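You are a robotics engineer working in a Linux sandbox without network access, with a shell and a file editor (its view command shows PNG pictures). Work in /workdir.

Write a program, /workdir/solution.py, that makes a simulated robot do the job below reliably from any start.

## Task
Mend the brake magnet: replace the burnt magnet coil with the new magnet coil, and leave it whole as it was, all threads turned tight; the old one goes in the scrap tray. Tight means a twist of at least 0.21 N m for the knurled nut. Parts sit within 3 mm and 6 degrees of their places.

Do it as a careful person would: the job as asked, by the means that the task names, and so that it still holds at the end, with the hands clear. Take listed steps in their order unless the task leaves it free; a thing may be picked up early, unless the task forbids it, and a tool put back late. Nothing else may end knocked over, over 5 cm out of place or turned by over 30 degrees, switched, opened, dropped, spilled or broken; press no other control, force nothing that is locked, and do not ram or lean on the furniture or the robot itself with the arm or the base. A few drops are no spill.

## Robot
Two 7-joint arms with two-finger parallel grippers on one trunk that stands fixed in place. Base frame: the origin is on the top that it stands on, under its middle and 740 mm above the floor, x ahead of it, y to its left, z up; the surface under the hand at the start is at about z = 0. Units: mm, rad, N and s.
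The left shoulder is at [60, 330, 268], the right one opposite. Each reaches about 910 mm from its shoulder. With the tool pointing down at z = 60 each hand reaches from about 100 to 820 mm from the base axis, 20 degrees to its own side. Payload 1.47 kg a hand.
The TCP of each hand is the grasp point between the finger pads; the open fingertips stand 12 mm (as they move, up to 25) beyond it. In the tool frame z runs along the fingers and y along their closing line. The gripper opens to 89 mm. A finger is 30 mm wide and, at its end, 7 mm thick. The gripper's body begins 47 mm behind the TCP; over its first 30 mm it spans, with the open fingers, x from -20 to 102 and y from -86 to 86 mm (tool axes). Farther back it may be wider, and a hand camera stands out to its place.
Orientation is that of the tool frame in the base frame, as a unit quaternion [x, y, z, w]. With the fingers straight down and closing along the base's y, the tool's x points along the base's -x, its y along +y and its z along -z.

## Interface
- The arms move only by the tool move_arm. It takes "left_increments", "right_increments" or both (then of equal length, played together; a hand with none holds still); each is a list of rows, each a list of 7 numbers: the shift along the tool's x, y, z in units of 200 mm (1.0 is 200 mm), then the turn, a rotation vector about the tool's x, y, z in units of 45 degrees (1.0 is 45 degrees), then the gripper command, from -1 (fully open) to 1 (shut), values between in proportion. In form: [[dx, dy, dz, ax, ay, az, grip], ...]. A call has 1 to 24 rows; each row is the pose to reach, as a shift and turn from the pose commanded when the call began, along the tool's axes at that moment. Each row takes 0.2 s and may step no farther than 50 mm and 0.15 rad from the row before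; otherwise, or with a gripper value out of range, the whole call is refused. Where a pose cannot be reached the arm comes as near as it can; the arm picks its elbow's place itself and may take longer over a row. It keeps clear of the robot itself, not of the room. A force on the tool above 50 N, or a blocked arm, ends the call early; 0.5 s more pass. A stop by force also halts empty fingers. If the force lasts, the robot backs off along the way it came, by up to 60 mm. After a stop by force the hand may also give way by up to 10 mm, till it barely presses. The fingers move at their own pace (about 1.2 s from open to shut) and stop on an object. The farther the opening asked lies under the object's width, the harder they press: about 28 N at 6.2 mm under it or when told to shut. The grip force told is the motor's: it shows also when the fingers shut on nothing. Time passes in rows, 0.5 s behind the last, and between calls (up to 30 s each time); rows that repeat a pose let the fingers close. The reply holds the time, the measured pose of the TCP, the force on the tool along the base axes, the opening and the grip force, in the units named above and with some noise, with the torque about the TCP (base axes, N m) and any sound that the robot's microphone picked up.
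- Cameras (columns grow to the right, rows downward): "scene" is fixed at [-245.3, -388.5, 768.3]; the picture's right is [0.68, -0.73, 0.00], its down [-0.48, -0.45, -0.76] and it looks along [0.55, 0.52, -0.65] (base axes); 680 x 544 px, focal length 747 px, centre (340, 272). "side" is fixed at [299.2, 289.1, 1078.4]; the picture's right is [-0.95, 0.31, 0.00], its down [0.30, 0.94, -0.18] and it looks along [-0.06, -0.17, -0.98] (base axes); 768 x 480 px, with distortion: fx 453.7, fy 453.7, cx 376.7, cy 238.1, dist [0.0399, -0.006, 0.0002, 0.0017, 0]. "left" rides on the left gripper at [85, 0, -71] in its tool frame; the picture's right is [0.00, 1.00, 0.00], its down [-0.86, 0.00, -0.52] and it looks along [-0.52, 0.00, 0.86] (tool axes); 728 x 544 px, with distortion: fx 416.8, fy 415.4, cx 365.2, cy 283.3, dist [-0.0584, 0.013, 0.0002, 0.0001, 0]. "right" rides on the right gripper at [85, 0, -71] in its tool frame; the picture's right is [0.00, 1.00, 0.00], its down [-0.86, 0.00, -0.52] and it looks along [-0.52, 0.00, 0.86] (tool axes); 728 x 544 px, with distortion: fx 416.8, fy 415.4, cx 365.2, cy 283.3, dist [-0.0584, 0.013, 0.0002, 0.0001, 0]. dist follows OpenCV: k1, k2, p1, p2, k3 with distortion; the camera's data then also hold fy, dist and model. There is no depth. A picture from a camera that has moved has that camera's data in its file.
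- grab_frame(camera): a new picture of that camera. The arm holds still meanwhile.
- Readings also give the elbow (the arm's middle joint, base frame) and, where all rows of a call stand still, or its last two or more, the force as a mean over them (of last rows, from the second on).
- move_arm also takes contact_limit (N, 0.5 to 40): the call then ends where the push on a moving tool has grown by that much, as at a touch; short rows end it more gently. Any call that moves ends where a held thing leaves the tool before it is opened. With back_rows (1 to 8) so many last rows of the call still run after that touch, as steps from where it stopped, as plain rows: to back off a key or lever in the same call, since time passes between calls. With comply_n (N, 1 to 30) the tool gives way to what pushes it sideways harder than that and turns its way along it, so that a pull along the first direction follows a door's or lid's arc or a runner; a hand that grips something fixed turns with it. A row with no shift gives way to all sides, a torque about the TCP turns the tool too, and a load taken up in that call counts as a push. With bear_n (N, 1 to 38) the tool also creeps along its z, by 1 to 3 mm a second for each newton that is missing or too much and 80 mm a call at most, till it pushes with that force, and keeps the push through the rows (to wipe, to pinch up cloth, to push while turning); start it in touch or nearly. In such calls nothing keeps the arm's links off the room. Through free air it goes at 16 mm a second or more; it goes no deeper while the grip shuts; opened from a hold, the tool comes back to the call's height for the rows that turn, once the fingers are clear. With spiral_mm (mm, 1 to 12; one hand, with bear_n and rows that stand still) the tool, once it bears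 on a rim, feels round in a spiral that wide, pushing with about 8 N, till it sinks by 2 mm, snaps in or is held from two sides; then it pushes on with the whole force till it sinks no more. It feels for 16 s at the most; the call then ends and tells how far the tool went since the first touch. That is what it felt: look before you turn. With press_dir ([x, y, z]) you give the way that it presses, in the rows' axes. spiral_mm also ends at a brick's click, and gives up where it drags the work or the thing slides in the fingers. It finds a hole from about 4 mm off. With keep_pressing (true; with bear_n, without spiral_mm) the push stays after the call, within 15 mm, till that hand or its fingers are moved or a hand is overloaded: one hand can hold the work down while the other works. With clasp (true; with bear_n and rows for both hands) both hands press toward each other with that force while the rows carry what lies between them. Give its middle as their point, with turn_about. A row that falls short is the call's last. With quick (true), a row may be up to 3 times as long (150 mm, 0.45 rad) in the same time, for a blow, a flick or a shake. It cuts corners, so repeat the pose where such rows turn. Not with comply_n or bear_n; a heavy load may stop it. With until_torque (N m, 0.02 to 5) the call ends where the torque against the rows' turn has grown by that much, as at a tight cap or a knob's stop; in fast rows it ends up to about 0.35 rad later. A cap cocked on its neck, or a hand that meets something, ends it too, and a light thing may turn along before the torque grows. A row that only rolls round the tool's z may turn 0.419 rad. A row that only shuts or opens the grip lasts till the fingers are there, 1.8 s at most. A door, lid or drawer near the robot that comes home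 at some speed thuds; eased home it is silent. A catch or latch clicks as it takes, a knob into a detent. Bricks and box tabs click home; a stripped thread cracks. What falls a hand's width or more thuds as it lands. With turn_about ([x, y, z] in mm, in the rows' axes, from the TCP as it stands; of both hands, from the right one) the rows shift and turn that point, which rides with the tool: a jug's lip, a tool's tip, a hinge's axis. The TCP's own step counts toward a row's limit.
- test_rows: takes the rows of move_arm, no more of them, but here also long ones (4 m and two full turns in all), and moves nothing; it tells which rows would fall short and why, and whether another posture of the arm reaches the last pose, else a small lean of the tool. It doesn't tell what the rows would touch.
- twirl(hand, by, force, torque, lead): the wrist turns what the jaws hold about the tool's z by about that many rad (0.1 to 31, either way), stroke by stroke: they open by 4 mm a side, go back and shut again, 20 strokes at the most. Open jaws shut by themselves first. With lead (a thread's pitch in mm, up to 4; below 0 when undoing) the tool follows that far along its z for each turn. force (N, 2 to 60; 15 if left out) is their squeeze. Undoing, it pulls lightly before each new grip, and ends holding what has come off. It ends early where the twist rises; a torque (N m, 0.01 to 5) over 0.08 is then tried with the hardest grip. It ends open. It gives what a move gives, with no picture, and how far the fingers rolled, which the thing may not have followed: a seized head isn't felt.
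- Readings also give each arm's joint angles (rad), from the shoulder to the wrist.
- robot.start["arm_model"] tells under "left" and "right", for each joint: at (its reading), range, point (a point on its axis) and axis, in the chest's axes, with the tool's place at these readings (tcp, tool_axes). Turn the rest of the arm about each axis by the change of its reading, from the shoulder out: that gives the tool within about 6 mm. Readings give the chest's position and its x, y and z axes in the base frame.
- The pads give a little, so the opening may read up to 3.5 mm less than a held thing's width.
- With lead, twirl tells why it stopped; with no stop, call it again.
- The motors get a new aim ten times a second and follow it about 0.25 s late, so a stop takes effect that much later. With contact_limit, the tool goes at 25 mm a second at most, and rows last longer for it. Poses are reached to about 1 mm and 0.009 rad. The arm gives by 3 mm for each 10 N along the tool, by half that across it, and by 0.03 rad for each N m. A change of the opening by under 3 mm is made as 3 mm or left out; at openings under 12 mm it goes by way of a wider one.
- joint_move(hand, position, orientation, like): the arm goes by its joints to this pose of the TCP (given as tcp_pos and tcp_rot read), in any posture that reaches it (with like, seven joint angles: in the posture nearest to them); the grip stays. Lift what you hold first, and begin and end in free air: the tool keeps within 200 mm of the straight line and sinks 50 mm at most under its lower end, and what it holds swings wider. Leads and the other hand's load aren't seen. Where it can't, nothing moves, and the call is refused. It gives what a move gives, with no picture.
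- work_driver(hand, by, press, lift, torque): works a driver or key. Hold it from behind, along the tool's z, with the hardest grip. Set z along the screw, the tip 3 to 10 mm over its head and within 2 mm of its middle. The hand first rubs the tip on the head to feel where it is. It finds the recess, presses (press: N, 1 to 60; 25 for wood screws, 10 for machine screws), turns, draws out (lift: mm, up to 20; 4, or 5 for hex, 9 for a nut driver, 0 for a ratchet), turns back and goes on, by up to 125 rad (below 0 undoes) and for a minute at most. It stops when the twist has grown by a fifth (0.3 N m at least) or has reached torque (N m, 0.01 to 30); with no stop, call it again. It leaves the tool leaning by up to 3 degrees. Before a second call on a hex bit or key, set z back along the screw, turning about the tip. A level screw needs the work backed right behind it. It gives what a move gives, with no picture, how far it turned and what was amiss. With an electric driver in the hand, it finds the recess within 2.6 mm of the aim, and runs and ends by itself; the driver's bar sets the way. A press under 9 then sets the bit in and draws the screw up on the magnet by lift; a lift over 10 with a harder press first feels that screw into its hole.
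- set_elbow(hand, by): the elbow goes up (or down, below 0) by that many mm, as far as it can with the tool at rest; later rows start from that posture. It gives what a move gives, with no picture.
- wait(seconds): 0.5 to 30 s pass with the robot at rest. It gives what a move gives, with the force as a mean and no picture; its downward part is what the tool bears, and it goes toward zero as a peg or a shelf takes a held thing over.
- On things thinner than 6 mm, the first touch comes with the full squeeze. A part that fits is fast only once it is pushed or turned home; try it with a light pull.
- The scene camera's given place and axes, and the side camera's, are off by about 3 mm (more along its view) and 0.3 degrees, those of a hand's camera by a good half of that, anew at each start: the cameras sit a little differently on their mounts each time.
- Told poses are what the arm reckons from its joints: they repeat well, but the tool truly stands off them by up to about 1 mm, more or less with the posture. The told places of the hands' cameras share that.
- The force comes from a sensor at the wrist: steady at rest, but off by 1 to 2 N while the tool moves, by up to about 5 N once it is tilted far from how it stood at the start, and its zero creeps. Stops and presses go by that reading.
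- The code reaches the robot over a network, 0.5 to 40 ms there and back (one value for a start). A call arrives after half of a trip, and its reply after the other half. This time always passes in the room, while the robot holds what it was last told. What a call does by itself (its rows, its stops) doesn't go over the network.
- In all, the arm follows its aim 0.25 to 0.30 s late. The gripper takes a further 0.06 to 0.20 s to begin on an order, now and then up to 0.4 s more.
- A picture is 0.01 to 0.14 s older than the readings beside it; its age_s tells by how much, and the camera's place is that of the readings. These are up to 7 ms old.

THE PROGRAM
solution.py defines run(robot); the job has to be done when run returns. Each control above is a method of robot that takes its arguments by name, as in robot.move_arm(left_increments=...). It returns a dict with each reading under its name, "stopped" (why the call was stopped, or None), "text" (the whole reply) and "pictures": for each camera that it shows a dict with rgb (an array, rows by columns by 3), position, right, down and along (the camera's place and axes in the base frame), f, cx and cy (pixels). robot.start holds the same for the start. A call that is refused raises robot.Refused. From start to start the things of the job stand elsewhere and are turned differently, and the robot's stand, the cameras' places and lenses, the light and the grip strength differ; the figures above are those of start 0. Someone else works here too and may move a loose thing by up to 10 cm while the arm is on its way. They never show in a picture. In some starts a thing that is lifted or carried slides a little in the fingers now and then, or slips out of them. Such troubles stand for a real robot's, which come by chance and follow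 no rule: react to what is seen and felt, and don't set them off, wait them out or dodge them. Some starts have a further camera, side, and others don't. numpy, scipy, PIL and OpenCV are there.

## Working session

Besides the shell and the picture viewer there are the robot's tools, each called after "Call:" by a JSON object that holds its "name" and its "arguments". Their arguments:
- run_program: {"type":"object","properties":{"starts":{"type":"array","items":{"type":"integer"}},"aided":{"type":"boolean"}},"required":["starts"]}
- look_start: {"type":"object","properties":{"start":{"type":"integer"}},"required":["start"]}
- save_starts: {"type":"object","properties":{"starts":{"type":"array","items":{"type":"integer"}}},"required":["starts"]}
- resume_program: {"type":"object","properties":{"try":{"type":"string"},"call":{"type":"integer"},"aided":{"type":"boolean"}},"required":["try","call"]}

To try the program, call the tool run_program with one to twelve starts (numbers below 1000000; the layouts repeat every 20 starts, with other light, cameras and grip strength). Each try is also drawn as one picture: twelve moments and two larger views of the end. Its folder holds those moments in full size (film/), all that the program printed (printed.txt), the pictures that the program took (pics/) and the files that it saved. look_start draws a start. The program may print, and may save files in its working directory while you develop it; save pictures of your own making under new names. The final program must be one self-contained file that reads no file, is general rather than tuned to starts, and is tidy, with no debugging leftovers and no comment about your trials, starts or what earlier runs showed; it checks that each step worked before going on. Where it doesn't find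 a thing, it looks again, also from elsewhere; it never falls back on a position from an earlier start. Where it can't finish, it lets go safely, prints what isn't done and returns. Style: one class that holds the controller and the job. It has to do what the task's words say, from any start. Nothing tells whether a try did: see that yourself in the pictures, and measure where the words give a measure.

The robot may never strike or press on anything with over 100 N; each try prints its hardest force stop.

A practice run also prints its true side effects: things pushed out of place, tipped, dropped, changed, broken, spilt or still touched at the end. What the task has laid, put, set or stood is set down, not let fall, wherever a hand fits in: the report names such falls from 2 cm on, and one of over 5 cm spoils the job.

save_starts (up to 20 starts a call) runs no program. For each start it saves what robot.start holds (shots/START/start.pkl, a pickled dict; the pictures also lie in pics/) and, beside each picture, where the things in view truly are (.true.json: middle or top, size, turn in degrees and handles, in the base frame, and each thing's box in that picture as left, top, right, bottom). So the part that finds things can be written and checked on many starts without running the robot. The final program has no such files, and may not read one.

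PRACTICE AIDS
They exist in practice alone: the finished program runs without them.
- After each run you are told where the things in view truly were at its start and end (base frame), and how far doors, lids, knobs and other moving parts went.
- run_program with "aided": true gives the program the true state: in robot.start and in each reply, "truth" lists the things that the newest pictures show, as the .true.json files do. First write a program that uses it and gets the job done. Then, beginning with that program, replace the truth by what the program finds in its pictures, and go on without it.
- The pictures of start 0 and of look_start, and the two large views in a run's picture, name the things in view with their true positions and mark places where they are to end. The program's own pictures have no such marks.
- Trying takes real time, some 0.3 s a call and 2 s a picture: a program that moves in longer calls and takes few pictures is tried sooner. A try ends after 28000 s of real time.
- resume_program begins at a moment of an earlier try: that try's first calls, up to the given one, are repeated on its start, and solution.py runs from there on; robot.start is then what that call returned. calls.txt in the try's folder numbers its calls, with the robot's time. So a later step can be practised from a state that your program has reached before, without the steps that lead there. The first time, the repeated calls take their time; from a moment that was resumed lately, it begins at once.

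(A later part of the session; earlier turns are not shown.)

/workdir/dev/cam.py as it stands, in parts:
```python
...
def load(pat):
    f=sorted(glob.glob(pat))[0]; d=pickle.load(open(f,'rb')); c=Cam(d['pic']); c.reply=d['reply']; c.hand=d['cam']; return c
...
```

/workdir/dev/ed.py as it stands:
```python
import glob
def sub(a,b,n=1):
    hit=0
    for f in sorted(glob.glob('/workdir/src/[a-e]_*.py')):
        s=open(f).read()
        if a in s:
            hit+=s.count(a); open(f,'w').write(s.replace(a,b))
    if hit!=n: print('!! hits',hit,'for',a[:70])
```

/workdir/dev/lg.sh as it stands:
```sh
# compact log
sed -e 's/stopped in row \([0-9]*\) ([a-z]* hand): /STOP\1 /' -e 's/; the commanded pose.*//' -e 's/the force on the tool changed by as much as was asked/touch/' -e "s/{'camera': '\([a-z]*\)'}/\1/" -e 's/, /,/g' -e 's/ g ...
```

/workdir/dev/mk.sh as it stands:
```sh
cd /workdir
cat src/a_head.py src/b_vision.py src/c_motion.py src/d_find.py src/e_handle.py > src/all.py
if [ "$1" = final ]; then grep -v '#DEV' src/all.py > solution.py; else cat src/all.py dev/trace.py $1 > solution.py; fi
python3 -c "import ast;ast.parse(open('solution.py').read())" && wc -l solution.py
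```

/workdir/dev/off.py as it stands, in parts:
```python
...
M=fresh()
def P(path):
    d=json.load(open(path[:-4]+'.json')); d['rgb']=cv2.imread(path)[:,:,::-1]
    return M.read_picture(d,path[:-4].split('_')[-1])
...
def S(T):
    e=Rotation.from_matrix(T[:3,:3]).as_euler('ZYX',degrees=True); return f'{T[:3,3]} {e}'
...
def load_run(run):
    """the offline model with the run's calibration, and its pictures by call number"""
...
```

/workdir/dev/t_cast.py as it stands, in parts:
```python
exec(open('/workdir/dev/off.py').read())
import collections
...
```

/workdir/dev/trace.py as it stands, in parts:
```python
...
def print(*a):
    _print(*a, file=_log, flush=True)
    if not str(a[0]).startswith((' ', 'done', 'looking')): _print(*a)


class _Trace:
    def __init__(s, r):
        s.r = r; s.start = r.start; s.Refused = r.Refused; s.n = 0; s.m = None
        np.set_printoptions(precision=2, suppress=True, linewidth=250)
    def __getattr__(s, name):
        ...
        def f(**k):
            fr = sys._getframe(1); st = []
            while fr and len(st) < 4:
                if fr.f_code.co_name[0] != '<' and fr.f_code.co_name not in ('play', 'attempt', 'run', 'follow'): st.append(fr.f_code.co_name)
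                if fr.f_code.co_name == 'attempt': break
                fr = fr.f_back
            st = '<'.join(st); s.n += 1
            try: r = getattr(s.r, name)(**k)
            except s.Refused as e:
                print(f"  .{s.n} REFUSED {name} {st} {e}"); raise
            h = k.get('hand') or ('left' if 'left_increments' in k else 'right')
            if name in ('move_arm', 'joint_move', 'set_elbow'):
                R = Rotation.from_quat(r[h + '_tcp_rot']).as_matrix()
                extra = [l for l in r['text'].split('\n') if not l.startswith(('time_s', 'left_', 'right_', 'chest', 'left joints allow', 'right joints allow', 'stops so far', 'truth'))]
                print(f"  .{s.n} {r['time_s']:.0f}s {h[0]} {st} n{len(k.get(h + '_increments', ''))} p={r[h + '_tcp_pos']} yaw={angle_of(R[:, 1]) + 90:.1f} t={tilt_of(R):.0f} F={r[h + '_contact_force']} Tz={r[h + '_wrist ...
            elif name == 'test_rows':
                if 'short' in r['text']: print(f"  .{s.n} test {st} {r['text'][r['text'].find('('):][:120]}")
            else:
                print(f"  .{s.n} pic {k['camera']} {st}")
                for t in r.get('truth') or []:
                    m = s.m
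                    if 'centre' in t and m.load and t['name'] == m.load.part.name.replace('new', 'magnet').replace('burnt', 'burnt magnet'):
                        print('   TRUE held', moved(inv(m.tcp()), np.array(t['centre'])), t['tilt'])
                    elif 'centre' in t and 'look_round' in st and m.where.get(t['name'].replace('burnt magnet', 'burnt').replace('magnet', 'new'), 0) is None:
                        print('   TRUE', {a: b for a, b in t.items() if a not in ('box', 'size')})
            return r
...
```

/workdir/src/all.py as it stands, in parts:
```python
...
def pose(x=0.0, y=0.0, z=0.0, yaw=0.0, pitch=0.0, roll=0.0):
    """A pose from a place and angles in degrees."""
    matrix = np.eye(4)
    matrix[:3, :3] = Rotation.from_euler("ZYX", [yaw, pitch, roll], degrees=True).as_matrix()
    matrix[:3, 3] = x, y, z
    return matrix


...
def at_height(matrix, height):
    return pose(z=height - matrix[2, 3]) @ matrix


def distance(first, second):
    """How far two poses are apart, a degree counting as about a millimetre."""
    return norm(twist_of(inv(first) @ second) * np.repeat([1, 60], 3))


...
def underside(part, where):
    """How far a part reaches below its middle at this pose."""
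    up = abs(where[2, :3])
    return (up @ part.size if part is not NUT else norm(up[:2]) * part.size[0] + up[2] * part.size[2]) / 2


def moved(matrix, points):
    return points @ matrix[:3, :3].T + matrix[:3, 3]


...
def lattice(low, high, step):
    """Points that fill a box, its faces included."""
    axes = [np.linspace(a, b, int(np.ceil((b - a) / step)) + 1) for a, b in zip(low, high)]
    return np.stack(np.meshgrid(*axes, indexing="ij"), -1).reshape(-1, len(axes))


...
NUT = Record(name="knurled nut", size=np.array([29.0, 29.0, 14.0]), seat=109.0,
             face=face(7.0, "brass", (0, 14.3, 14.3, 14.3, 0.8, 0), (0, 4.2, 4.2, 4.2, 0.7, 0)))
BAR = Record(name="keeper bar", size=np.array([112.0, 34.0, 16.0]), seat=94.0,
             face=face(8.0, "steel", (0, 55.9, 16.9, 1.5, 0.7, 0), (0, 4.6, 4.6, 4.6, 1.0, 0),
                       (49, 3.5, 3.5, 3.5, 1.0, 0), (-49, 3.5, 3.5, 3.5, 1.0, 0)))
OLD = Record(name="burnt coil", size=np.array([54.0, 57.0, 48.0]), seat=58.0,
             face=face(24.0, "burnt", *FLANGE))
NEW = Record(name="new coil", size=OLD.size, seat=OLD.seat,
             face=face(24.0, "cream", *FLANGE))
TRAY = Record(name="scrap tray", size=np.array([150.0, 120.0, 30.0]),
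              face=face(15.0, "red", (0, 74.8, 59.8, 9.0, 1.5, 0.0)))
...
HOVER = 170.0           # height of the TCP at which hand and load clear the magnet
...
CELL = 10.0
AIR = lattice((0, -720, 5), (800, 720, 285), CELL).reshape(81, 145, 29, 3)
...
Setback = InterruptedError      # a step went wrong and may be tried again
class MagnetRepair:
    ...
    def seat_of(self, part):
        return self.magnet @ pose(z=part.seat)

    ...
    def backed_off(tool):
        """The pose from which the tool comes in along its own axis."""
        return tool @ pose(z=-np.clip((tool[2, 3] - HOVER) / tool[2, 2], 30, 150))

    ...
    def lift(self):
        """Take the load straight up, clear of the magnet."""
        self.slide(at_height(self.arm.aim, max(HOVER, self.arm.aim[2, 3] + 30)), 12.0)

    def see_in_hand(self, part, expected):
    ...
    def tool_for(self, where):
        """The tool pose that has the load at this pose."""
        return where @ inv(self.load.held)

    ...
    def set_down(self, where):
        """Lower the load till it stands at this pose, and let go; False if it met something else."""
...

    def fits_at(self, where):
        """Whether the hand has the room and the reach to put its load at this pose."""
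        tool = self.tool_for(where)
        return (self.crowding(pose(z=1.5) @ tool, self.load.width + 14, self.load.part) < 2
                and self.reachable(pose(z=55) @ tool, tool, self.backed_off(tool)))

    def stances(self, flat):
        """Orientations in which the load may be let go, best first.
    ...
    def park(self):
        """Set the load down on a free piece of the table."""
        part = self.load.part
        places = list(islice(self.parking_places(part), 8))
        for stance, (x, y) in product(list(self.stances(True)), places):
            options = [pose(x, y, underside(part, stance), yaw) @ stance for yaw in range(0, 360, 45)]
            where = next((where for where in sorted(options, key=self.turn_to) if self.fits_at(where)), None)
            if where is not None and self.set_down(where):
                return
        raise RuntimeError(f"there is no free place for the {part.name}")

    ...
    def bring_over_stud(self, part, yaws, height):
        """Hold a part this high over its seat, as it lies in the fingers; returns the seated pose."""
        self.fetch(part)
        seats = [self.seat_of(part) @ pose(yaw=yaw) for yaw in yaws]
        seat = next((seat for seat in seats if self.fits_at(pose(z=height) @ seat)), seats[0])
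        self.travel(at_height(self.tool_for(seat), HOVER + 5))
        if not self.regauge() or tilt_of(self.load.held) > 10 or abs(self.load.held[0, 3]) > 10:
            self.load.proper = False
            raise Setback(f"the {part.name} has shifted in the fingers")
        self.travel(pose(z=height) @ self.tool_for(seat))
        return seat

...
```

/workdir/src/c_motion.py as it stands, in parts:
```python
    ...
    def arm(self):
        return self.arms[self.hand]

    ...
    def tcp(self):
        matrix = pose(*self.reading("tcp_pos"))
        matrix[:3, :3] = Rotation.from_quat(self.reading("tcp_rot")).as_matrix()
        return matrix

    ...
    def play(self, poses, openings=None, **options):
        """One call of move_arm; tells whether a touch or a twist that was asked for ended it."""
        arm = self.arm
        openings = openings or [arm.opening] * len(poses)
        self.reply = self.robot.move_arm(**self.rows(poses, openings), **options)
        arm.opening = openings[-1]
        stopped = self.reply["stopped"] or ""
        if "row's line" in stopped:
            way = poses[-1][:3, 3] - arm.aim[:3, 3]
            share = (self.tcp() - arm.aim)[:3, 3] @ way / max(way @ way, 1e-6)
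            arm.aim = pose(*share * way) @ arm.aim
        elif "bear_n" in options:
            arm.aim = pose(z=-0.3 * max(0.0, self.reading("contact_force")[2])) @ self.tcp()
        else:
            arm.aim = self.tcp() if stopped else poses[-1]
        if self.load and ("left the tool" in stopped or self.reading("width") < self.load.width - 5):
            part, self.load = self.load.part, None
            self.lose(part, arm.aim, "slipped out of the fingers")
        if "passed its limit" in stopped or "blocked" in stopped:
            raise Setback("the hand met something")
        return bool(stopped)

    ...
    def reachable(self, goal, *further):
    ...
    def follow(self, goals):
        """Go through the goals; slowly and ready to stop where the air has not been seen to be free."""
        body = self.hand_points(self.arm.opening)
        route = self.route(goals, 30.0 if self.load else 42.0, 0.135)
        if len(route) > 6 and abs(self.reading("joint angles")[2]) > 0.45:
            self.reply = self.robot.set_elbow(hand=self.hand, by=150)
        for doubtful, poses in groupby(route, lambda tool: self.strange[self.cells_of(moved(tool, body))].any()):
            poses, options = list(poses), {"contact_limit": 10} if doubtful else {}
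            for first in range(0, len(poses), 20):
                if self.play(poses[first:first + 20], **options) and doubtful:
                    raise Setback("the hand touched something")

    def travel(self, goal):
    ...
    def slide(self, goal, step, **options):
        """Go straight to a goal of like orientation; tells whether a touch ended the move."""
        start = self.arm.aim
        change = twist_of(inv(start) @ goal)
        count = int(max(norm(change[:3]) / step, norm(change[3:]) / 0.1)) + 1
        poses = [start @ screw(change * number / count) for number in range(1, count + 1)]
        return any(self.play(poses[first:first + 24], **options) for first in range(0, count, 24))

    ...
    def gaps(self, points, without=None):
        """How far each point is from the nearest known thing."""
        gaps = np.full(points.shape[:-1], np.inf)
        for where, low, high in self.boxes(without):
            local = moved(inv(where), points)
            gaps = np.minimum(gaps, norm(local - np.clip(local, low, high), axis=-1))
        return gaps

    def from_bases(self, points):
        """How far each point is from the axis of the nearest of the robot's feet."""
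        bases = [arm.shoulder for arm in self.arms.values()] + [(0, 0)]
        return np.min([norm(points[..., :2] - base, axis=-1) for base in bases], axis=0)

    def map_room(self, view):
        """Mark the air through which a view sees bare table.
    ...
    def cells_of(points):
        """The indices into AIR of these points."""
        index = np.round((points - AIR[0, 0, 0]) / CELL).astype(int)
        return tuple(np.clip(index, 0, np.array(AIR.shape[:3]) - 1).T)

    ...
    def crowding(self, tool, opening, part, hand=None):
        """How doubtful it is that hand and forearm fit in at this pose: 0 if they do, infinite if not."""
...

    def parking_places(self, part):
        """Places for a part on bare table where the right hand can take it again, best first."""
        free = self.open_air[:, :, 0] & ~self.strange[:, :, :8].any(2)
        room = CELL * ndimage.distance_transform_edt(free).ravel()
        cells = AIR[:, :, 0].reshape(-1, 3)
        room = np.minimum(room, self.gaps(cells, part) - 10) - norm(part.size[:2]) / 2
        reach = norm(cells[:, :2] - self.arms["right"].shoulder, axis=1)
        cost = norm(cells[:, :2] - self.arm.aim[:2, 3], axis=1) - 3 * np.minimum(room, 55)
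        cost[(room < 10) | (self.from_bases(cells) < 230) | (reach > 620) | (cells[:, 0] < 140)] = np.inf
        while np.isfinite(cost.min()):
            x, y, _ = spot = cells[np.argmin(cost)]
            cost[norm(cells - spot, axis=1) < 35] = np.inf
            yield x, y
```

```bash
cd /workdir && cat > /tmp/e3.py <<'E'
import sys; sys.path.insert(0,'/workdir/dev')
from ed import sub
sub('''        """One call of move_arm; tells whether a touch or a twist that was asked for ended it."""''',
    '''        """One call of move_arm; tells whether it ended early: at a touch, a twist or the end of its reach."""''')
sub('''        stopped = self.reply["stopped"] or ""
''','''        stopped = self.reply["stopped"] or ""
        if "out of reach" in self.reply["text"] and distance(poses[-1], self.tcp()) > 4:
            stopped += " out of reach"
''')
sub('''                if self.play(poses[first:first + 20], **options) and doubtful:
                    raise Setback("the hand touched something")
''','''                if self.play(poses[first:first + 20], **options):
                    raise Setback("the hand was held up on its way")
''')
sub('''        """Take the load straight up, clear of the magnet."""
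        self.slide(at_height(self.arm.aim, max(HOVER, self.arm.aim[2, 3] + 30)), 12.0)
''','''        """Take the load clear of the magnet, straight up if the arm can."""
        goal = at_height(self.arm.aim, max(HOVER, self.arm.aim[2, 3] + 30))
        self.slide(goal if self.reachable(goal) else self.backed_off(self.arm.aim), 12.0)
''')
sub('''        seats = [self.seat_of(part) @ pose(yaw=yaw) for yaw in yaws]
''','''        seats = [self.seat_of(part) @ pose(yaw=yaw) for yaw in yaws]
        if part is NEW:
            seats.sort(key=self.turn_to)
''')
s=open('/workdir/src/c_motion.py').read()
a=s.index('    def parking_places')
s=s[:a]+'''    def is_bare(self, part, where):
        """Whether the table is free under and round a part at this pose."""
        half = part.size / 2 + 14
        points = moved(where, lattice(-half, half, 8)) * (1, 1, 0)
        return self.open_air[self.cells_of(points)].all() and self.gaps(points, part).min() > 0

    def parking_places(self, part):
        """Places for a part on bare table where the right hand can take it again, best first."""
        free = self.open_air[:, :, 0] & ~self.strange[:, :, :8].any(2)
        room = CELL * ndimage.distance_transform_edt(free).ravel()
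        cells = AIR[:, :, 0].reshape(-1, 3)
        room = np.minimum(room, self.gaps(cells, part) - 10)
        reach = norm(cells[:, :2] - self.arms["right"].shoulder, axis=1)
        cost = norm(cells[:, :2] - self.arm.aim[:2, 3], axis=1) - 3 * np.minimum(room, 55 + part.size[0] / 2)
        cost[(room < part.size[1] / 2 + 10) | (reach > 620)] = np.inf
        cost[(self.from_bases(cells) < 230) | (cells[:, 0] < 140)] = np.inf
        while np.isfinite(cost.min()):
            x, y, _ = spot = cells[np.argmin(cost)]
            cost[norm(cells - spot, axis=1) < 25] = np.inf
            yield x, y
'''
open('/workdir/src/c_motion.py','w').write(s)
sub('''    def fits_at(self, where):''','''    def fits_at(self, where, doubt=2.0):''')
sub('''self.load.width + 14, self.load.part) < 2
''','''self.load.width + 14, self.load.part) < doubt
''')
sub('''        places = list(islice(self.parking_places(part), 8))
        for stance, (x, y) in product(list(self.stances(True)), places):
            options = [pose(x, y, underside(part, stance), yaw) @ stance for yaw in range(0, 360, 45)]
            where = next((where for where in sorted(options, key=self.turn_to) if self.fits_at(where)), None)
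            if where is not None and self.set_down(where):
                return
''','''        places = list(islice(self.parking_places(part), 40))
        for stance, doubt, (x, y) in product(list(self.stances(True)), (0.5, 4.0), places):
            options = [pose(x, y, underside(part, stance), yaw) @ stance for yaw in range(0, 360, 30)]
            options = [where for where in sorted(options, key=self.turn_to) if self.is_bare(part, where)]
            where = next((where for where in options if self.fits_at(where, doubt)), None)
            if where is not None and self.set_down(where):
                return
''')
E
python3 /tmp/e3.py
python3 - <<'E'
s=open('/workdir/dev/trace.py').read()
s=s.replace('''                for t in r.get('truth') or []:
                    m = s.m
''','''                for t in r.get('truth') or []:
                    m = s.m
                    if 'centre' in t and t['name'] in ('leaflet', 'brake motor', 'end shield', 'scrap tray', 'hook-up chart'):
                        now = (t['centre'], t['yaw'], t['tilt']); was = s.seen.setdefault(t['name'], now); s.seen[t['name']] = now
                        if now != was: print('MOVED', t['name'], was, now, 'by call', s.n)
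''').replace("s.n = 0;","s.n = 0; s.seen = {};")
open('/workdir/dev/trace.py','w').write(s)
E
cat > dev/t_park.py <<'E'
exec(open('/workdir/dev/off.py').read())
run=sys.argv[1]; upto=int(sys.argv[2]); idx=load_run(run); print(S(M.magnet))
M.where[TRAY.name]=pose(250,-250,15,90); M.where[NEW.name]=pose(273,303,24,6); M.where[NUT.name]=pose(251,168,7); M.where[OLD.name]=M.seat_of(OLD)
for n,(p,_) in idx.items():
    if n<upto: M.map_room(P(p))
M.hand='right'; M.arm.aim=pose(245,0,170,90,roll=180)
M.load=Record(part=BAR,width=34.,held=inv(inv(M.seat_of(BAR))@pose(245,0,113,90,roll=180)))
M.reachable=lambda *a:True
def sd(w): print('set',S(w),M.crowding(pose(z=1.5)@M.tool_for(w),48,BAR)); sd.n+=1; return sd.n>8
sd.n=0; M.set_down=sd
t=time.time(); M.park(); print(time.time()-t)
im=np.zeros((81,145,3),np.uint8); im[M.open_air[:,:,0]]=(0,120,0); h=(M.strange*AIR[...,2]).max(2); im[...,2]=h*0.9
cv2.imwrite('/workdir/view/m.png',cv2.resize(im[::-1,::-1],None,fx=6,fy=6,interpolation=0))
E
python3 dev/t_park.py 025_start10 99
```

```text
[245.99   0.4    0.01] [89.95  0.    0.  ]
set [ 330. -120.    8.] [179.95   0.     0.  ] 0.0
set [330. -80.   8.] [-60.05   0.     0.  ] 0.0
set [190. 130.   8.] [89.95  0.    0.  ] 0.0
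set [310. 120.   8.] [89.95  0.    0.  ] 0.0
set [320.  90.   8.] [59.95  0.    0.  ] 0.0
set [330. 210.   8.] [89.95  0.    0.  ] 0.39375
set [310. 150.   8.] [89.95  0.    0.  ] 0.0
set [310. 180.   8.] [89.95  0.    0.  ] 0.0
set [350. -60.   8.] [89.95  0.    0.  ] 1.7325
1.0497734546661377
```

View /workdir/view/m.png

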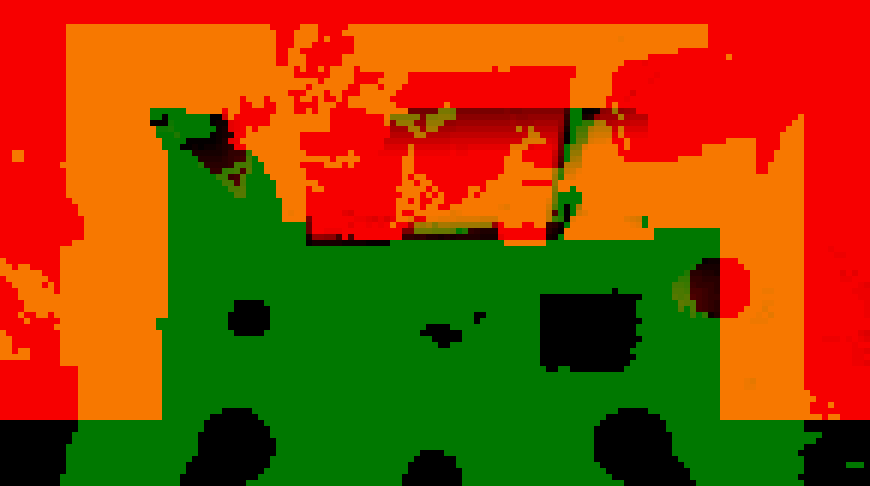

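```bash
cd /workdir && sh dev/mk.sh
```

```text
1385 solution.py
```

Call:
{"name": "run_program", "arguments": {"starts": [13,14,15,16,17,18,19,110,111], "aided": true}}

```text
start 13: the program ran to its end; ended at 497 s after 255 calls; force stops 0; side effects: none; picture: runs/026_start13/film.png
truly, at the start (base frame, mm): magnet coil middle [354.0, 64.0, 24.0], turned -156.0 degrees; keeper bar middle [245.0, 0.0, 94.0], turned -90.0 degrees; knurled nut middle [245.0, 0.0, 109.0], turned -90.0 degrees; burnt magnet coil middle [245.0, 0.0, 58.0], turned -90.0 degrees; scrap tray top [250.0, -250.0, 4.0], turned -90.0 degrees; scrap tray middle [250.0, -250.0, 15.0], turned -90.0 degrees; leaflet middle [542.0, 35.0, 133.0], turned -90.0 degrees; brake motor middle [598.0, -370.0, 82.0], turned -82.0 degrees; end shield middle [325.0, -480.0, 12.0], turned 4.0 degrees
truly, at the end (base frame, mm): magnet coil middle [245.0, 0.0, 58.0], turned -90.0 degrees; keeper bar middle [245.0, 0.0, 94.0], turned -90.0 degrees; knurled nut middle [245.0, 0.0, 109.0], turned 48.0 degrees; burnt magnet coil middle [257.0, -249.0, 28.0], turned -89.0 degrees; scrap tray top [250.0, -250.0, 4.0], turned -90.0 degrees; leaflet middle [542.0, 35.0, 133.0], turned -90.0 degrees; scrap tray middle [250.0, -250.0, 15.0], turned -90.0 degrees
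the nut took a twist of 0.28 N m

start 14: the program ran to its end; ended at 531 s after 303 calls; force stops 0; side effects: none; picture: runs/026_start14/film.png
truly, at the start (base frame, mm): magnet coil middle [348.0, 69.0, 24.0], turned -1.0 degrees; keeper bar middle [245.0, -50.0, 94.0], turned -90.0 degrees; knurled nut middle [245.0, -50.0, 109.0], turned -90.0 degrees; burnt magnet coil middle [245.0, -50.0, 58.0], turned -90.0 degrees; scrap tray top [250.0, -300.0, 4.0], turned -90.0 degrees; leaflet middle [558.0, 125.0, 133.0], turned -76.0 degrees; scrap tray middle [250.0, -300.0, 15.0], turned -90.0 degrees; brake motor middle [598.0, -420.0, 82.0], turned -82.0 degrees; end shield middle [325.0, -530.0, 12.0], turned 4.0 degrees
truly, at the end (base frame, mm): magnet coil middle [245.0, -51.0, 58.0], turned -90.0 degrees; keeper bar middle [245.0, -50.0, 94.0], turned -90.0 degrees; knurled nut middle [245.0, -50.0, 109.0], turned 52.0 degrees; burnt magnet coil middle [273.0, -300.0, 28.0], turned -180.0 degrees; scrap tray top [250.0, -300.0, 4.0], turned -90.0 degrees; scrap tray middle [250.0, -300.0, 15.0], turned -90.0 degrees; leaflet middle [558.0, 125.0, 133.0], turned -76.0 degrees
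trying again: the keeper bar was missed
trying again: the keeper bar is not where it was
the nut took a twist of 0.34 N m

start 15: the program ran to its end; ended at 522 s after 307 calls; force stops 0; side effects: none; picture: runs/026_start15/film.png
truly, at the start (base frame, mm): magnet coil middle [67.0, 153.0, 24.0], turned 102.0 degrees; keeper bar middle [195.0, 100.0, 94.0], turned -90.0 degrees; knurled nut middle [195.0, 100.0, 109.0], turned -90.0 degrees; burnt magnet coil middle [195.0, 100.0, 58.0], turned -90.0 degrees; scrap tray top [200.0, -150.0, 4.0], turned -90.0 degrees; leaflet middle [488.0, 318.0, 133.0], turned -102.0 degrees; brake motor middle [548.0, -270.0, 82.0], turned -82.0 degrees
truly, at the end (base frame, mm): magnet coil middle [195.0, 100.0, 58.0], turned 90.0 degrees; keeper bar middle [195.0, 100.0, 94.0], turned -90.0 degrees; knurled nut middle [195.0, 100.0, 109.0], turned 49.0 degrees; burnt magnet coil middle [207.0, -150.0, 28.0], turned -90.0 degrees; scrap tray top [200.0, -150.0, 4.0], turned -90.0 degrees; scrap tray middle [200.0, -150.0, 15.0], turned -90.0 degrees; leaflet middle [488.0, 318.0, 133.0], turned -102.0 degrees
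trying again: the new coil was missed
trying again: the hand was held up on its way
trying again: the keeper bar was missed
the nut took a twist of 0.30 N m

start 16: the program ran to its end; ended at 627 s after 381 calls; force stops 0; side effects: none; picture: runs/026_start16/film.png
truly, at the start (base frame, mm): magnet coil middle [178.0, 279.0, 24.0], turned 155.0 degrees; keeper bar middle [195.0, 100.0, 94.0], turned -90.0 degrees; knurled nut middle [195.0, 100.0, 109.0], turned -90.0 degrees; burnt magnet coil middle [195.0, 100.0, 58.0], turned -90.0 degrees; scrap tray top [200.0, -150.0, 4.0], turned -90.0 degrees; leaflet middle [527.0, 249.0, 133.0], turned -76.0 degrees; brake motor middle [548.0, -270.0, 82.0], turned -82.0 degrees
truly, at the end (base frame, mm): magnet coil middle [195.0, 100.0, 58.0], turned 90.0 degrees; keeper bar middle [195.0, 99.0, 94.0], turned -90.0 degrees; knurled nut middle [195.0, 100.0, 109.0], turned 47.0 degrees; burnt magnet coil middle [208.0, -150.0, 28.0], turned -90.0 degrees; scrap tray top [200.0, -150.0, 4.0], turned -90.0 degrees; scrap tray middle [200.0, -150.0, 15.0], turned -90.0 degrees; leaflet middle [527.0, 249.0, 133.0], turned -76.0 degrees
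trying again: the new coil slipped out of the fingers
trying again: the keeper bar slipped out of the fingers
trying again: the keeper bar is not where it was
the nut took a twist of 0.32 N m

start 17: the program ran to its end; ended at 456 s after 245 calls; force stops 0; side effects: none; picture: runs/026_start17/film.png
truly, at the start (base frame, mm): magnet coil middle [347.0, 132.0, 24.0], turned 16.0 degrees; keeper bar middle [245.0, 100.0, 94.0], turned -90.0 degrees; knurled nut middle [245.0, 100.0, 109.0], turned -90.0 degrees; burnt magnet coil middle [245.0, 100.0, 58.0], turned -90.0 degrees; scrap tray top [250.0, -150.0, 4.0], turned -90.0 degrees; leaflet middle [577.0, 175.0, 133.0], turned -72.0 degrees; scrap tray middle [250.0, -150.0, 15.0], turned -90.0 degrees; brake motor middle [598.0, -270.0, 82.0], turned -82.0 degrees; end shield middle [325.0, -380.0, 12.0], turned 4.0 degrees
truly, at the end (base frame, mm): magnet coil middle [245.0, 100.0, 58.0], turned 90.0 degrees; keeper bar middle [246.0, 100.0, 94.0], turned -90.0 degrees; knurled nut middle [245.0, 100.0, 109.0], turned 47.0 degrees; burnt magnet coil middle [258.0, -150.0, 28.0], turned -90.0 degrees; scrap tray top [250.0, -150.0, 4.0], turned -90.0 degrees; scrap tray middle [250.0, -150.0, 15.0], turned -90.0 degrees; leaflet middle [577.0, 175.0, 133.0], turned -72.0 degrees
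the nut took a twist of 0.34 N m

start 18: the program ran to its end; ended at 571 s after 325 calls; force stops 0; side effects: none; picture: runs/026_start18/film.png
truly, at the start (base frame, mm): magnet coil middle [90.0, 199.0, 24.0], turned -25.0 degrees; keeper bar middle [245.0, 0.0, 94.0], turned -90.0 degrees; knurled nut middle [245.0, 0.0, 109.0], turned -90.0 degrees; burnt magnet coil middle [245.0, 0.0, 58.0], turned -90.0 degrees; scrap tray top [250.0, -250.0, 4.0], turned -90.0 degrees; scrap tray middle [250.0, -250.0, 15.0], turned -90.0 degrees; leaflet middle [591.0, 9.0, 133.0], turned -86.0 degrees; brake motor middle [598.0, -370.0, 82.0], turned -82.0 degrees
truly, at the end (base frame, mm): magnet coil middle [246.0, 0.0, 58.0], turned -90.0 degrees; keeper bar middle [245.0, 0.0, 94.0], turned -90.0 degrees; knurled nut middle [245.0, 0.0, 109.0], turned 50.0 degrees; burnt magnet coil middle [257.0, -250.0, 28.0], turned -90.0 degrees; scrap tray top [250.0, -250.0, 4.0], turned -90.0 degrees; scrap tray middle [250.0, -250.0, 15.0], turned -90.0 degrees; leaflet middle [591.0, 9.0, 133.0], turned -86.0 degrees
trying again: the new coil was missed
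the nut took a twist of 0.33 N m

start 19: the program ran to its end; ended at 500 s after 269 calls; force stops 0; side effects: none; picture: runs/026_start19/film.png
truly, at the start (base frame, mm): magnet coil middle [154.0, 216.0, 24.0], turned -178.0 degrees; keeper bar middle [195.0, 50.0, 94.0], turned -90.0 degrees; knurled nut middle [195.0, 50.0, 109.0], turned -90.0 degrees; burnt magnet coil middle [195.0, 50.0, 58.0], turned -90.0 degrees; scrap tray top [200.0, -200.0, 4.0], turned -90.0 degrees; leaflet middle [453.0, 235.0, 133.0], turned -72.0 degrees; brake motor middle [548.0, -320.0, 82.0], turned -82.0 degrees; scrap tray middle [200.0, -200.0, 15.0], turned -90.0 degrees
truly, at the end (base frame, mm): magnet coil middle [194.0, 49.0, 58.0], turned 90.0 degrees; keeper bar middle [195.0, 50.0, 94.0], turned -90.0 degrees; knurled nut middle [195.0, 50.0, 109.0], turned 50.0 degrees; burnt magnet coil middle [209.0, -181.0, 28.0], turned -90.0 degrees; scrap tray top [200.0, -200.0, 4.0], turned -90.0 degrees; leaflet middle [453.0, 235.0, 133.0], turned -72.0 degrees; scrap tray middle [200.0, -200.0, 15.0], turned -90.0 degrees
the nut took a twist of 0.30 N m

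start 110: the program ran to its end; ended at 502 s after 263 calls; force stops 0; side effects: none; picture: runs/026_start110/film.png
truly, at the start (base frame, mm): magnet coil middle [273.0, 302.0, 24.0], turned 6.0 degrees; keeper bar middle [245.0, 0.0, 94.0], turned -90.0 degrees; knurled nut middle [245.0, 0.0, 109.0], turned -90.0 degrees; burnt magnet coil middle [245.0, 0.0, 58.0], turned -90.0 degrees; scrap tray top [250.0, -250.0, 4.0], turned -90.0 degrees; leaflet middle [497.0, 5.0, 133.0], turned -88.0 degrees; scrap tray middle [250.0, -250.0, 15.0], turned -90.0 degrees
truly, at the end (base frame, mm): magnet coil middle [245.0, 0.0, 58.0], turned -90.0 degrees; keeper bar middle [245.0, 0.0, 94.0], turned -90.0 degrees; knurled nut middle [245.0, 0.0, 109.0], turned 54.0 degrees; burnt magnet coil middle [257.0, -251.0, 28.0], turned -90.0 degrees; scrap tray top [250.0, -250.0, 4.0], turned -90.0 degrees; leaflet middle [497.0, 5.0, 133.0], turned -88.0 degrees; scrap tray middle [250.0, -250.0, 15.0], turned -90.0 degrees
the nut took a twist of 0.31 N m

start 111: the program ran to its end; ended at 563 s after 328 calls; force stops 2, the hardest at 50 N; side effects: none; picture: runs/026_start111/film.png
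truly, at the start (base frame, mm): magnet coil middle [137.0, 220.0, 24.0], turned -67.0 degrees; keeper bar middle [145.0, 50.0, 94.0], turned -90.0 degrees; knurled nut middle [145.0, 50.0, 109.0], turned -90.0 degrees; burnt magnet coil middle [145.0, 50.0, 58.0], turned -90.0 degrees; scrap tray top [150.0, -200.0, 4.0], turned -90.0 degrees; brake motor middle [499.0, -320.0, 82.0], turned -82.0 degrees; leaflet middle [399.0, 69.0, 133.0], turned -111.0 degrees; hook-up chart middle [796.0, -190.0, 183.0], turned 90.0 degrees
truly, at the end (base frame, mm): magnet coil middle [145.0, 50.0, 58.0], turned -90.0 degrees; keeper bar middle [145.0, 50.0, 94.0], turned -90.0 degrees; knurled nut middle [145.0, 50.0, 109.0], turned 51.0 degrees; burnt magnet coil middle [157.0, -163.0, 28.0], turned -90.0 degrees; scrap tray top [150.0, -200.0, 4.0], turned -90.0 degrees; leaflet middle [407.0, 72.0, 133.0], turned -111.0 degrees; scrap tray middle [150.0, -200.0, 15.0], turned -90.0 degrees
trying again: the hand met something
trying again: the hand met something
MOVED leaflet ([399.0, 69.0, 133.0], -111.0, 0) ([405.0, 72.0, 133.0], -111.0, 0) by call 195
MOVED leaflet ([405.0, 72.0, 133.0], -111.0, 0) ([407.0, 72.0, 133.0], -111.0, 0) by call 209
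the nut took a twist of 0.29 N m
```

```bash
cd /workdir; sh dev/lg.sh runs/026_start111 230 | grep -v 'test reach\|TRUE\|in hand\|held \[' | sed -e 's/ Tz=[-0-9.]*//' | awk '/done: put the burnt/{f=1} /done: put the new/{f=0} f' | cut -c1-200 | head -60
```

```text
done: put the burnt coil in the scrap tray
  .143 248s r slide<rise_to<swing_to<use n8 p=[149.7,-198.7,365.1] yaw=86.9 t=0 F=[-0.5,-0.6,0.3] w=70.7 q3=-0.3
  .144 252s r swing_to<use<choose_grip<approach n0 p=[189.6,-687.6,375.1] yaw=-69.9 t=0 F=[-0.6,-0.4,0.3] w=70.7 q3=0.0
  .145 255s l swing_to<use<choose_grip<approach n0 p=[328.5,61.1,374.8] yaw=-45.0 t=0 F=[0.0,-0.2,-0.3] w=88.7 q3=0.1
  .155 258s l swing_to<use<choose_grip<approach n0 p=[189.5,686.9,375.0] yaw=70.2 t=0 F=[-0.1,-0.2,-0.2] w=88.7 q3=0.0
  .156 261s r swing_to<use<choose_grip<approach n0 p=[328.2,-60.9,375.1] yaw=45.2 t=0 F=[-0.3,-0.3,0.3] w=70.7 q3=0.1
   grip right [-8.25  0.   14.29  3.03 -0.    0.81] 57.0 False 6.174630051410242
  .171 263s r jaws<approach<pick<fetch n1 p=[328.7,-61.4,375.0] yaw=45.0 t=0 F=[-0.4,-0.4,0.3] w=70.7 q3=0.1
  .172 267s r travel<approach<pick<fetch n18 p=[171.1,143.7,168.4] yaw=112.9 t=30 F=[-1.1,-0.1,0.5] w=70.7 q3=0.1
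  .173 pic right picture<approach<pick<fetch
  .174 268s r travel<approach<pick<fetch n1 p=[169.8,143.9,168.2] yaw=112.9 t=30 F=[-0.8,-0.3,0.5] w=70.7 q3=0.1
  .175 275s r slide<pick<fetch<bring_over_stud n24 p=[141.5,209.7,42.7] yaw=113.0 t=30 F=[-1.0,-0.1,0.1] w=70.7 q3=0.2
  .176 276s r slide<pick<fetch<bring_over_stud n1 p=[140.7,212.2,38.2] yaw=113.0 t=30 F=[-0.8,-0.2,0.6] w=70.7 q3=0.2
  .177 278s r jaws<pick<fetch<bring_over_stud n1 p=[140.9,212.1,38.2] yaw=113.0 t=30 F=[-1.0,-0.3,0.9] w=57.2 q3=0.2
  .179 281s r slide<lift<pick<fetch n13 p=[170.5,143.2,167.5] yaw=112.9 t=30 F=[-1.0,-0.3,-3.0] w=57.2 q3=0.1
  .184 286s r travel<set_down<park<fetch n20 p=[298.7,-102.6,331.3] yaw=7.6 t=30 F=[-1.1,0.0,-3.3] w=56.9 q3=0.5
  .185 288s r travel<set_down<park<fetch n9 p=[292.7,-186.2,212.4] yaw=-30.0 t=30 F=[-0.5,-0.3,-3.3] w=56.9 q3=0.7
  .186 290s r travel<set_down<park<fetch n1 p=[292.7,-186.0,183.1] yaw=-30.0 t=30 F=[-0.8,-0.2,-3.4] w=56.9 q3=0.8
  .187 291s r travel<set_down<park<fetch n1 p=[292.3,-185.9,153.5] yaw=-30.0 t=30 F=[-0.9,-0.1,-3.5] w=56.9 q3=0.9
  .188 294s r travel<set_down<park<fetch n2 p=[291.7,-185.7,106.5] yaw=-29.7 t=30 F=[-0.5,-0.3,-3.5] w=56.9 q3=0.1 STOP2 the force on the tool passed its limit at 50 N (the readings are from after the
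trying again: the hand met something
  .189 296s r slide<rise_to<stand_clear n4 p=[292.0,-185.8,171.0] yaw=-29.7 t=30 F=[-0.6,-0.5,-3.5] w=56.9 q3=0.1
  .191 300s r travel<set_down<park<fetch n3 p=[292.0,-184.8,98.8] yaw=-29.8 t=30 F=[-0.3,0.0,-3.1] w=56.9 q3=0.2 STOP3 the force on the tool passed its limit at 50 N (the readings are from after the s
trying again: the hand met something
  .192 301s r slide<rise_to<stand_clear n4 p=[291.8,-185.4,169.9] yaw=-29.8 t=30 F=[-0.5,-0.3,-3.6] w=56.9 q3=0.1
  .194 305s r travel<set_down<park<fetch n3 p=[291.7,-185.1,93.9] yaw=-29.8 t=30 F=[-1.7,1.7,-3.8] w=56.9 q3=0.2
  .195 pic right picture<see_in_hand<regauge<set_down
MOVED leaflet ([399.0,69.0,133.0],-111.0,0) ([405.0,72.0,133.0],-111.0,0) by call 195
  .196 306s r travel<set_down<park<fetch n1 p=[293.4,-185.3,92.9] yaw=-29.9 t=31 F=[-0.6,0.0,-3.5] w=56.9 q3=0.2
  .197 307s r slide<lower<set_down<park n9 p=[293.6,-185.1,92.7] yaw=-29.9 t=31 F=[-0.6,0.1,-3.4] w=56.9 q3=0.2 STOP2 touch
  .198 308s r slide<set_down<park<fetch n1 p=[293.6,-185.0,92.7] yaw=-29.9 t=31 F=[-0.6,-0.1,-3.1] w=56.9 q3=0.2
  .202 310s r travel<set_down<park<fetch n1 p=[293.2,-185.2,122.9] yaw=-29.9 t=31 F=[-0.6,0.1,-3.5] w=56.9 q3=0.2
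  .203 311s r travel<set_down<park<fetch n1 p=[293.1,-185.3,151.7] yaw=-29.8 t=31 F=[-0.4,0.2,-3.8] w=56.9 q3=0.1
  .204 313s r travel<set_down<park<fetch n1 p=[293.0,-184.8,182.5] yaw=-29.9 t=31 F=[-0.6,-0.1,-3.2] w=56.9 q3=0.1
  .205 317s r travel<set_down<park<fetch n20 p=[314.7,-216.5,241.4] yaw=59.9 t=31 F=[-1.1,-0.4,-3.2] w=56.9 q3=-0.8
  .206 318s r travel<set_down<park<fetch n1 p=[314.2,-217.1,211.4] yaw=59.9 t=31 F=[-0.3,0.0,-3.6] w=56.9 q3=-0.9
  .207 321s r travel<set_down<park<fetch n2 p=[314.7,-216.8,152.1] yaw=59.9 t=31 F=[-0.8,-0.1,-3.3] w=56.9 q3=-1.2
  .208 322s r travel<set_down<park<fetch n2 p=[315.3,-217.8,92.9] yaw=59.9 t=31 F=[-0.8,-0.1,-3.4] w=56.9 q3=-1.6
  .209 pic right picture<see_in_hand<regauge<set_down
MOVED leaflet ([405.0,72.0,133.0],-111.0,0) ([407.0,72.0,133.0],-111.0,0) by call 209
  .210 323s r travel<set_down<park<fetch n1 p=[316.1,-218.9,93.5] yaw=59.9 t=31 F=[-0.7,0.1,-3.5] w=56.9 q3=-1.5
  .211 326s r slide<lower<set_down<park n9 p=[317.0,-219.4,51.5] yaw=60.0 t=30 F=[-0.6,0.1,-3.3] w=56.9 q3=-1.8
  .212 328s r slide<lower<set_down<park n14 p=[316.0,-219.2,38.6] yaw=60.0 t=30 F=[-0.4,-0.3,-3.0] w=56.9 q3=-1.9 STOP9 touch
  .213 329s r jaws<let_go<set_down<park n1 p=[316.8,-219.0,38.3] yaw=60.0 t=30 F=[-0.5,-0.2,0.1] w=70.7 q3=-1.9
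  .214 331s r slide<let_go<set_down<park n7 p=[278.9,-284.6,168.3] yaw=59.8 t=30 F=[-0.5,-0.2,0.3] w=70.7 q3=-1.1
   grip right [-0.   -0.   16.5   0.    3.14  0.  ] 57.0 True 4.4006029332023076
  .216 333s r jaws<approach<pick<fetch n1 p=[279.0,-284.5,168.1] yaw=60.0 t=30 F=[-0.5,0.0,0.4] w=70.7 q3=-1.1
  .217 335s r travel<approach<pick<fetch n0 p=[279.1,-284.4,168.1] yaw=60.0 t=30 F=[-0.5,-0.2,0.1] w=70.7 q3=-0.6
  .218 336s r travel<approach<pick<fetch n1 p=[278.4,-284.2,204.7] yaw=60.0 t=30 F=[-0.9,0.2,-0.1] w=70.7 q3=-0.5
  .219 338s r travel<approach<pick<fetch n1 p=[278.3,-284.2,242.0] yaw=60.0 t=30 F=[-0.5,0.0,0.2] w=70.7 q3=-0.4
  .220 342s r travel<approach<pick<fetch n20 p=[308.6,-238.9,315.5] yaw=-56.0 t=11 F=[-0.2,0.2,0.1] w=70.7 q3=0.6
  .221 345s r travel<approach<pick<fetch n11 p=[320.6,-209.9,279.2] yaw=239.7 t=0 F=[-0.2,-0.4,-0.4] w=70.7 q3=0.8
  .222 350s r travel<approach<pick<fetch n3 p=[320.2,-210.3,169.4] yaw=239.8 t=0 F=[-0.5,-0.1,0.2] w=70.7 q3=1.0
  .223 pic right picture<approach<pick<fetch
  .224 351s r travel<approach<pick<fetch n1 p=[320.7,-211.3,169.7] yaw=239.8 t=0 F=[-0.5,-0.1,0.2] w=70.7 q3=1.0
  .225 357s r slide<pick<fetch<bring_over_stud n22 p=[320.5,-211.9,40.9] yaw=239.8 t=0 F=[-0.5,-0.1,0.3] w=70.7 q3=1.5
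  .226 359s r jaws<pick<fetch<bring_over_stud n1 p=[320.4,-212.0,41.0] yaw=239.8 t=0 F=[-0.9,-0.3,0.1] w=57.2 q3=1.5
  .228 362s r slide<lift<pick<fetch n11 p=[319.9,-211.6,170.3] yaw=239.8 t=0 F=[-0.3,-0.3,-3.3] w=57.2 q3=1.0
  .230 363s r travel<bring_over_stud<put_on n0 p=[320.3,-211.6,170.2] yaw=239.7 t=0 F=[-0.3,-0.3,-3.4] w=57.2 q3=0.4 right hand out of reach,approached as far as the arm can: row 1
  .231 366s r travel<bring_over_stud<put_on n2 p=[320.2,-211.9,225.4] yaw=239.7 t=0 F=[-0.3,-0.4,-3.3] w=57.2 q3=0.3
```

```bash
cd /workdir && for r in 15 14 16; do echo == $r; sh dev/lg.sh runs/026_start$r 230 | grep -v 'test reach\|in hand\|held \[' | sed -e 's/ Tz=[-0-9.]*//' | grep -B7 -A2 'held up\|not where it was' | cut -c1-210; done
```

```text
== 15
trying again: the new coil was missed
  .145 251s r jaws<stand_clear n1 p=[66.8,151.9,169.8] yaw=101.6 t=0 F=[-0.1,-0.1,-0.2] w=84.7 q3=0.7
looking for the new coil
  .146 252s r slide<rise_to<swing_to<use n10 p=[66.6,152.6,228.5] yaw=101.6 t=0 F=[0.0,-0.1,0.0] w=84.7 q3=0.7 right hand out of reach,approached as far as the arm can: row 4 (row 4: the arm would meet the othe
  .147 REFUSED joint_move swing_to<use<search<locate it found no way there; nothing moved
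  .148 253s r travel<swing_to<use<search n0 p=[66.6,152.6,228.3] yaw=101.6 t=0 F=[0.0,-0.2,0.1] w=84.7 q3=0.7 right hand out of reach,approached as far as the arm can: row 1
  .149 254s r travel<swing_to<use<search n10 p=[66.6,152.6,228.4] yaw=101.6 t=0 F=[0.0,-0.1,0.1] w=84.7 q3=0.7 right hand out of reach,approached as far as the arm can: row 1 (row 1: the arm would meet the othe
trying again: the hand was held up on its way
  .150 255s r jaws<stand_clear n1 p=[66.6,152.6,228.3] yaw=101.6 t=0 F=[0.1,0.0,0.1] w=88.7 q3=0.7
looking for the new coil
== 14
  .183 314s r slide<rise_to<swing_to<use n4 p=[191.0,158.7,364.2] yaw=162.9 t=0 F=[0.1,-0.2,-0.2] w=88.7 q3=0.5
  .184 317s r swing_to<use<choose_grip<approach n0 p=[189.2,-687.4,374.9] yaw=-70.0 t=0 F=[-0.1,0.0,-0.1] w=88.7 q3=0.0
  .185 320s l swing_to<use<choose_grip<approach n0 p=[328.7,61.0,375.1] yaw=-45.0 t=0 F=[-0.1,0.2,0.2] w=88.7 q3=0.1
   grip left [ 0.    0.   19.06  3.14  0.    0.  ] 34.0 False 0.7527080018542651
  .187 322s l jaws<approach<pick<fetch n1 p=[328.8,61.1,375.1] yaw=-45.0 t=0 F=[-0.1,0.0,0.2] w=47.5 q3=0.1
  .188 326s l travel<approach<pick<fetch n20 p=[272.8,109.2,169.6] yaw=89.5 t=0 F=[-0.3,0.3,0.1] w=47.5 q3=0.5
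  .189 pic left picture<approach<pick<fetch
trying again: the keeper bar is not where it was
  .190 328s l jaws<stand_clear n1 p=[272.9,109.5,169.7] yaw=89.4 t=0 F=[-0.2,0.3,0.3] w=61.6 q3=0.5
looking for the keeper bar
== 16
   found [[ -0.    -0.     1.  ]
 [376.59 -23.88   8.  ]]
   grip right [ 0.    0.   19.06  3.14  0.    0.  ] 34.0 True 0.20449085641728118
  .266 413s r jaws<approach<pick<fetch n1 p=[351.4,-89.7,229.4] yaw=254.7 t=0 F=[0.2,0.1,-0.2] w=48.4 q3=0.2
  .267 418s r travel<approach<pick<fetch n20 p=[370.4,-39.6,246.4] yaw=36.2 t=0 F=[0.0,-0.3,-0.5] w=48.4 q3=0.0
  .268 420s r travel<approach<pick<fetch n8 p=[376.4,-23.6,170.2] yaw=80.9 t=0 F=[0.5,-0.2,0.5] w=48.4 q3=0.0
  .269 pic right picture<approach<pick<fetch
trying again: the keeper bar is not where it was
  .270 422s r jaws<stand_clear n1 p=[376.9,-23.6,169.8] yaw=80.9 t=0 F=[0.0,-0.1,-0.4] w=62.4 q3=0.0
looking for the keeper bar
```

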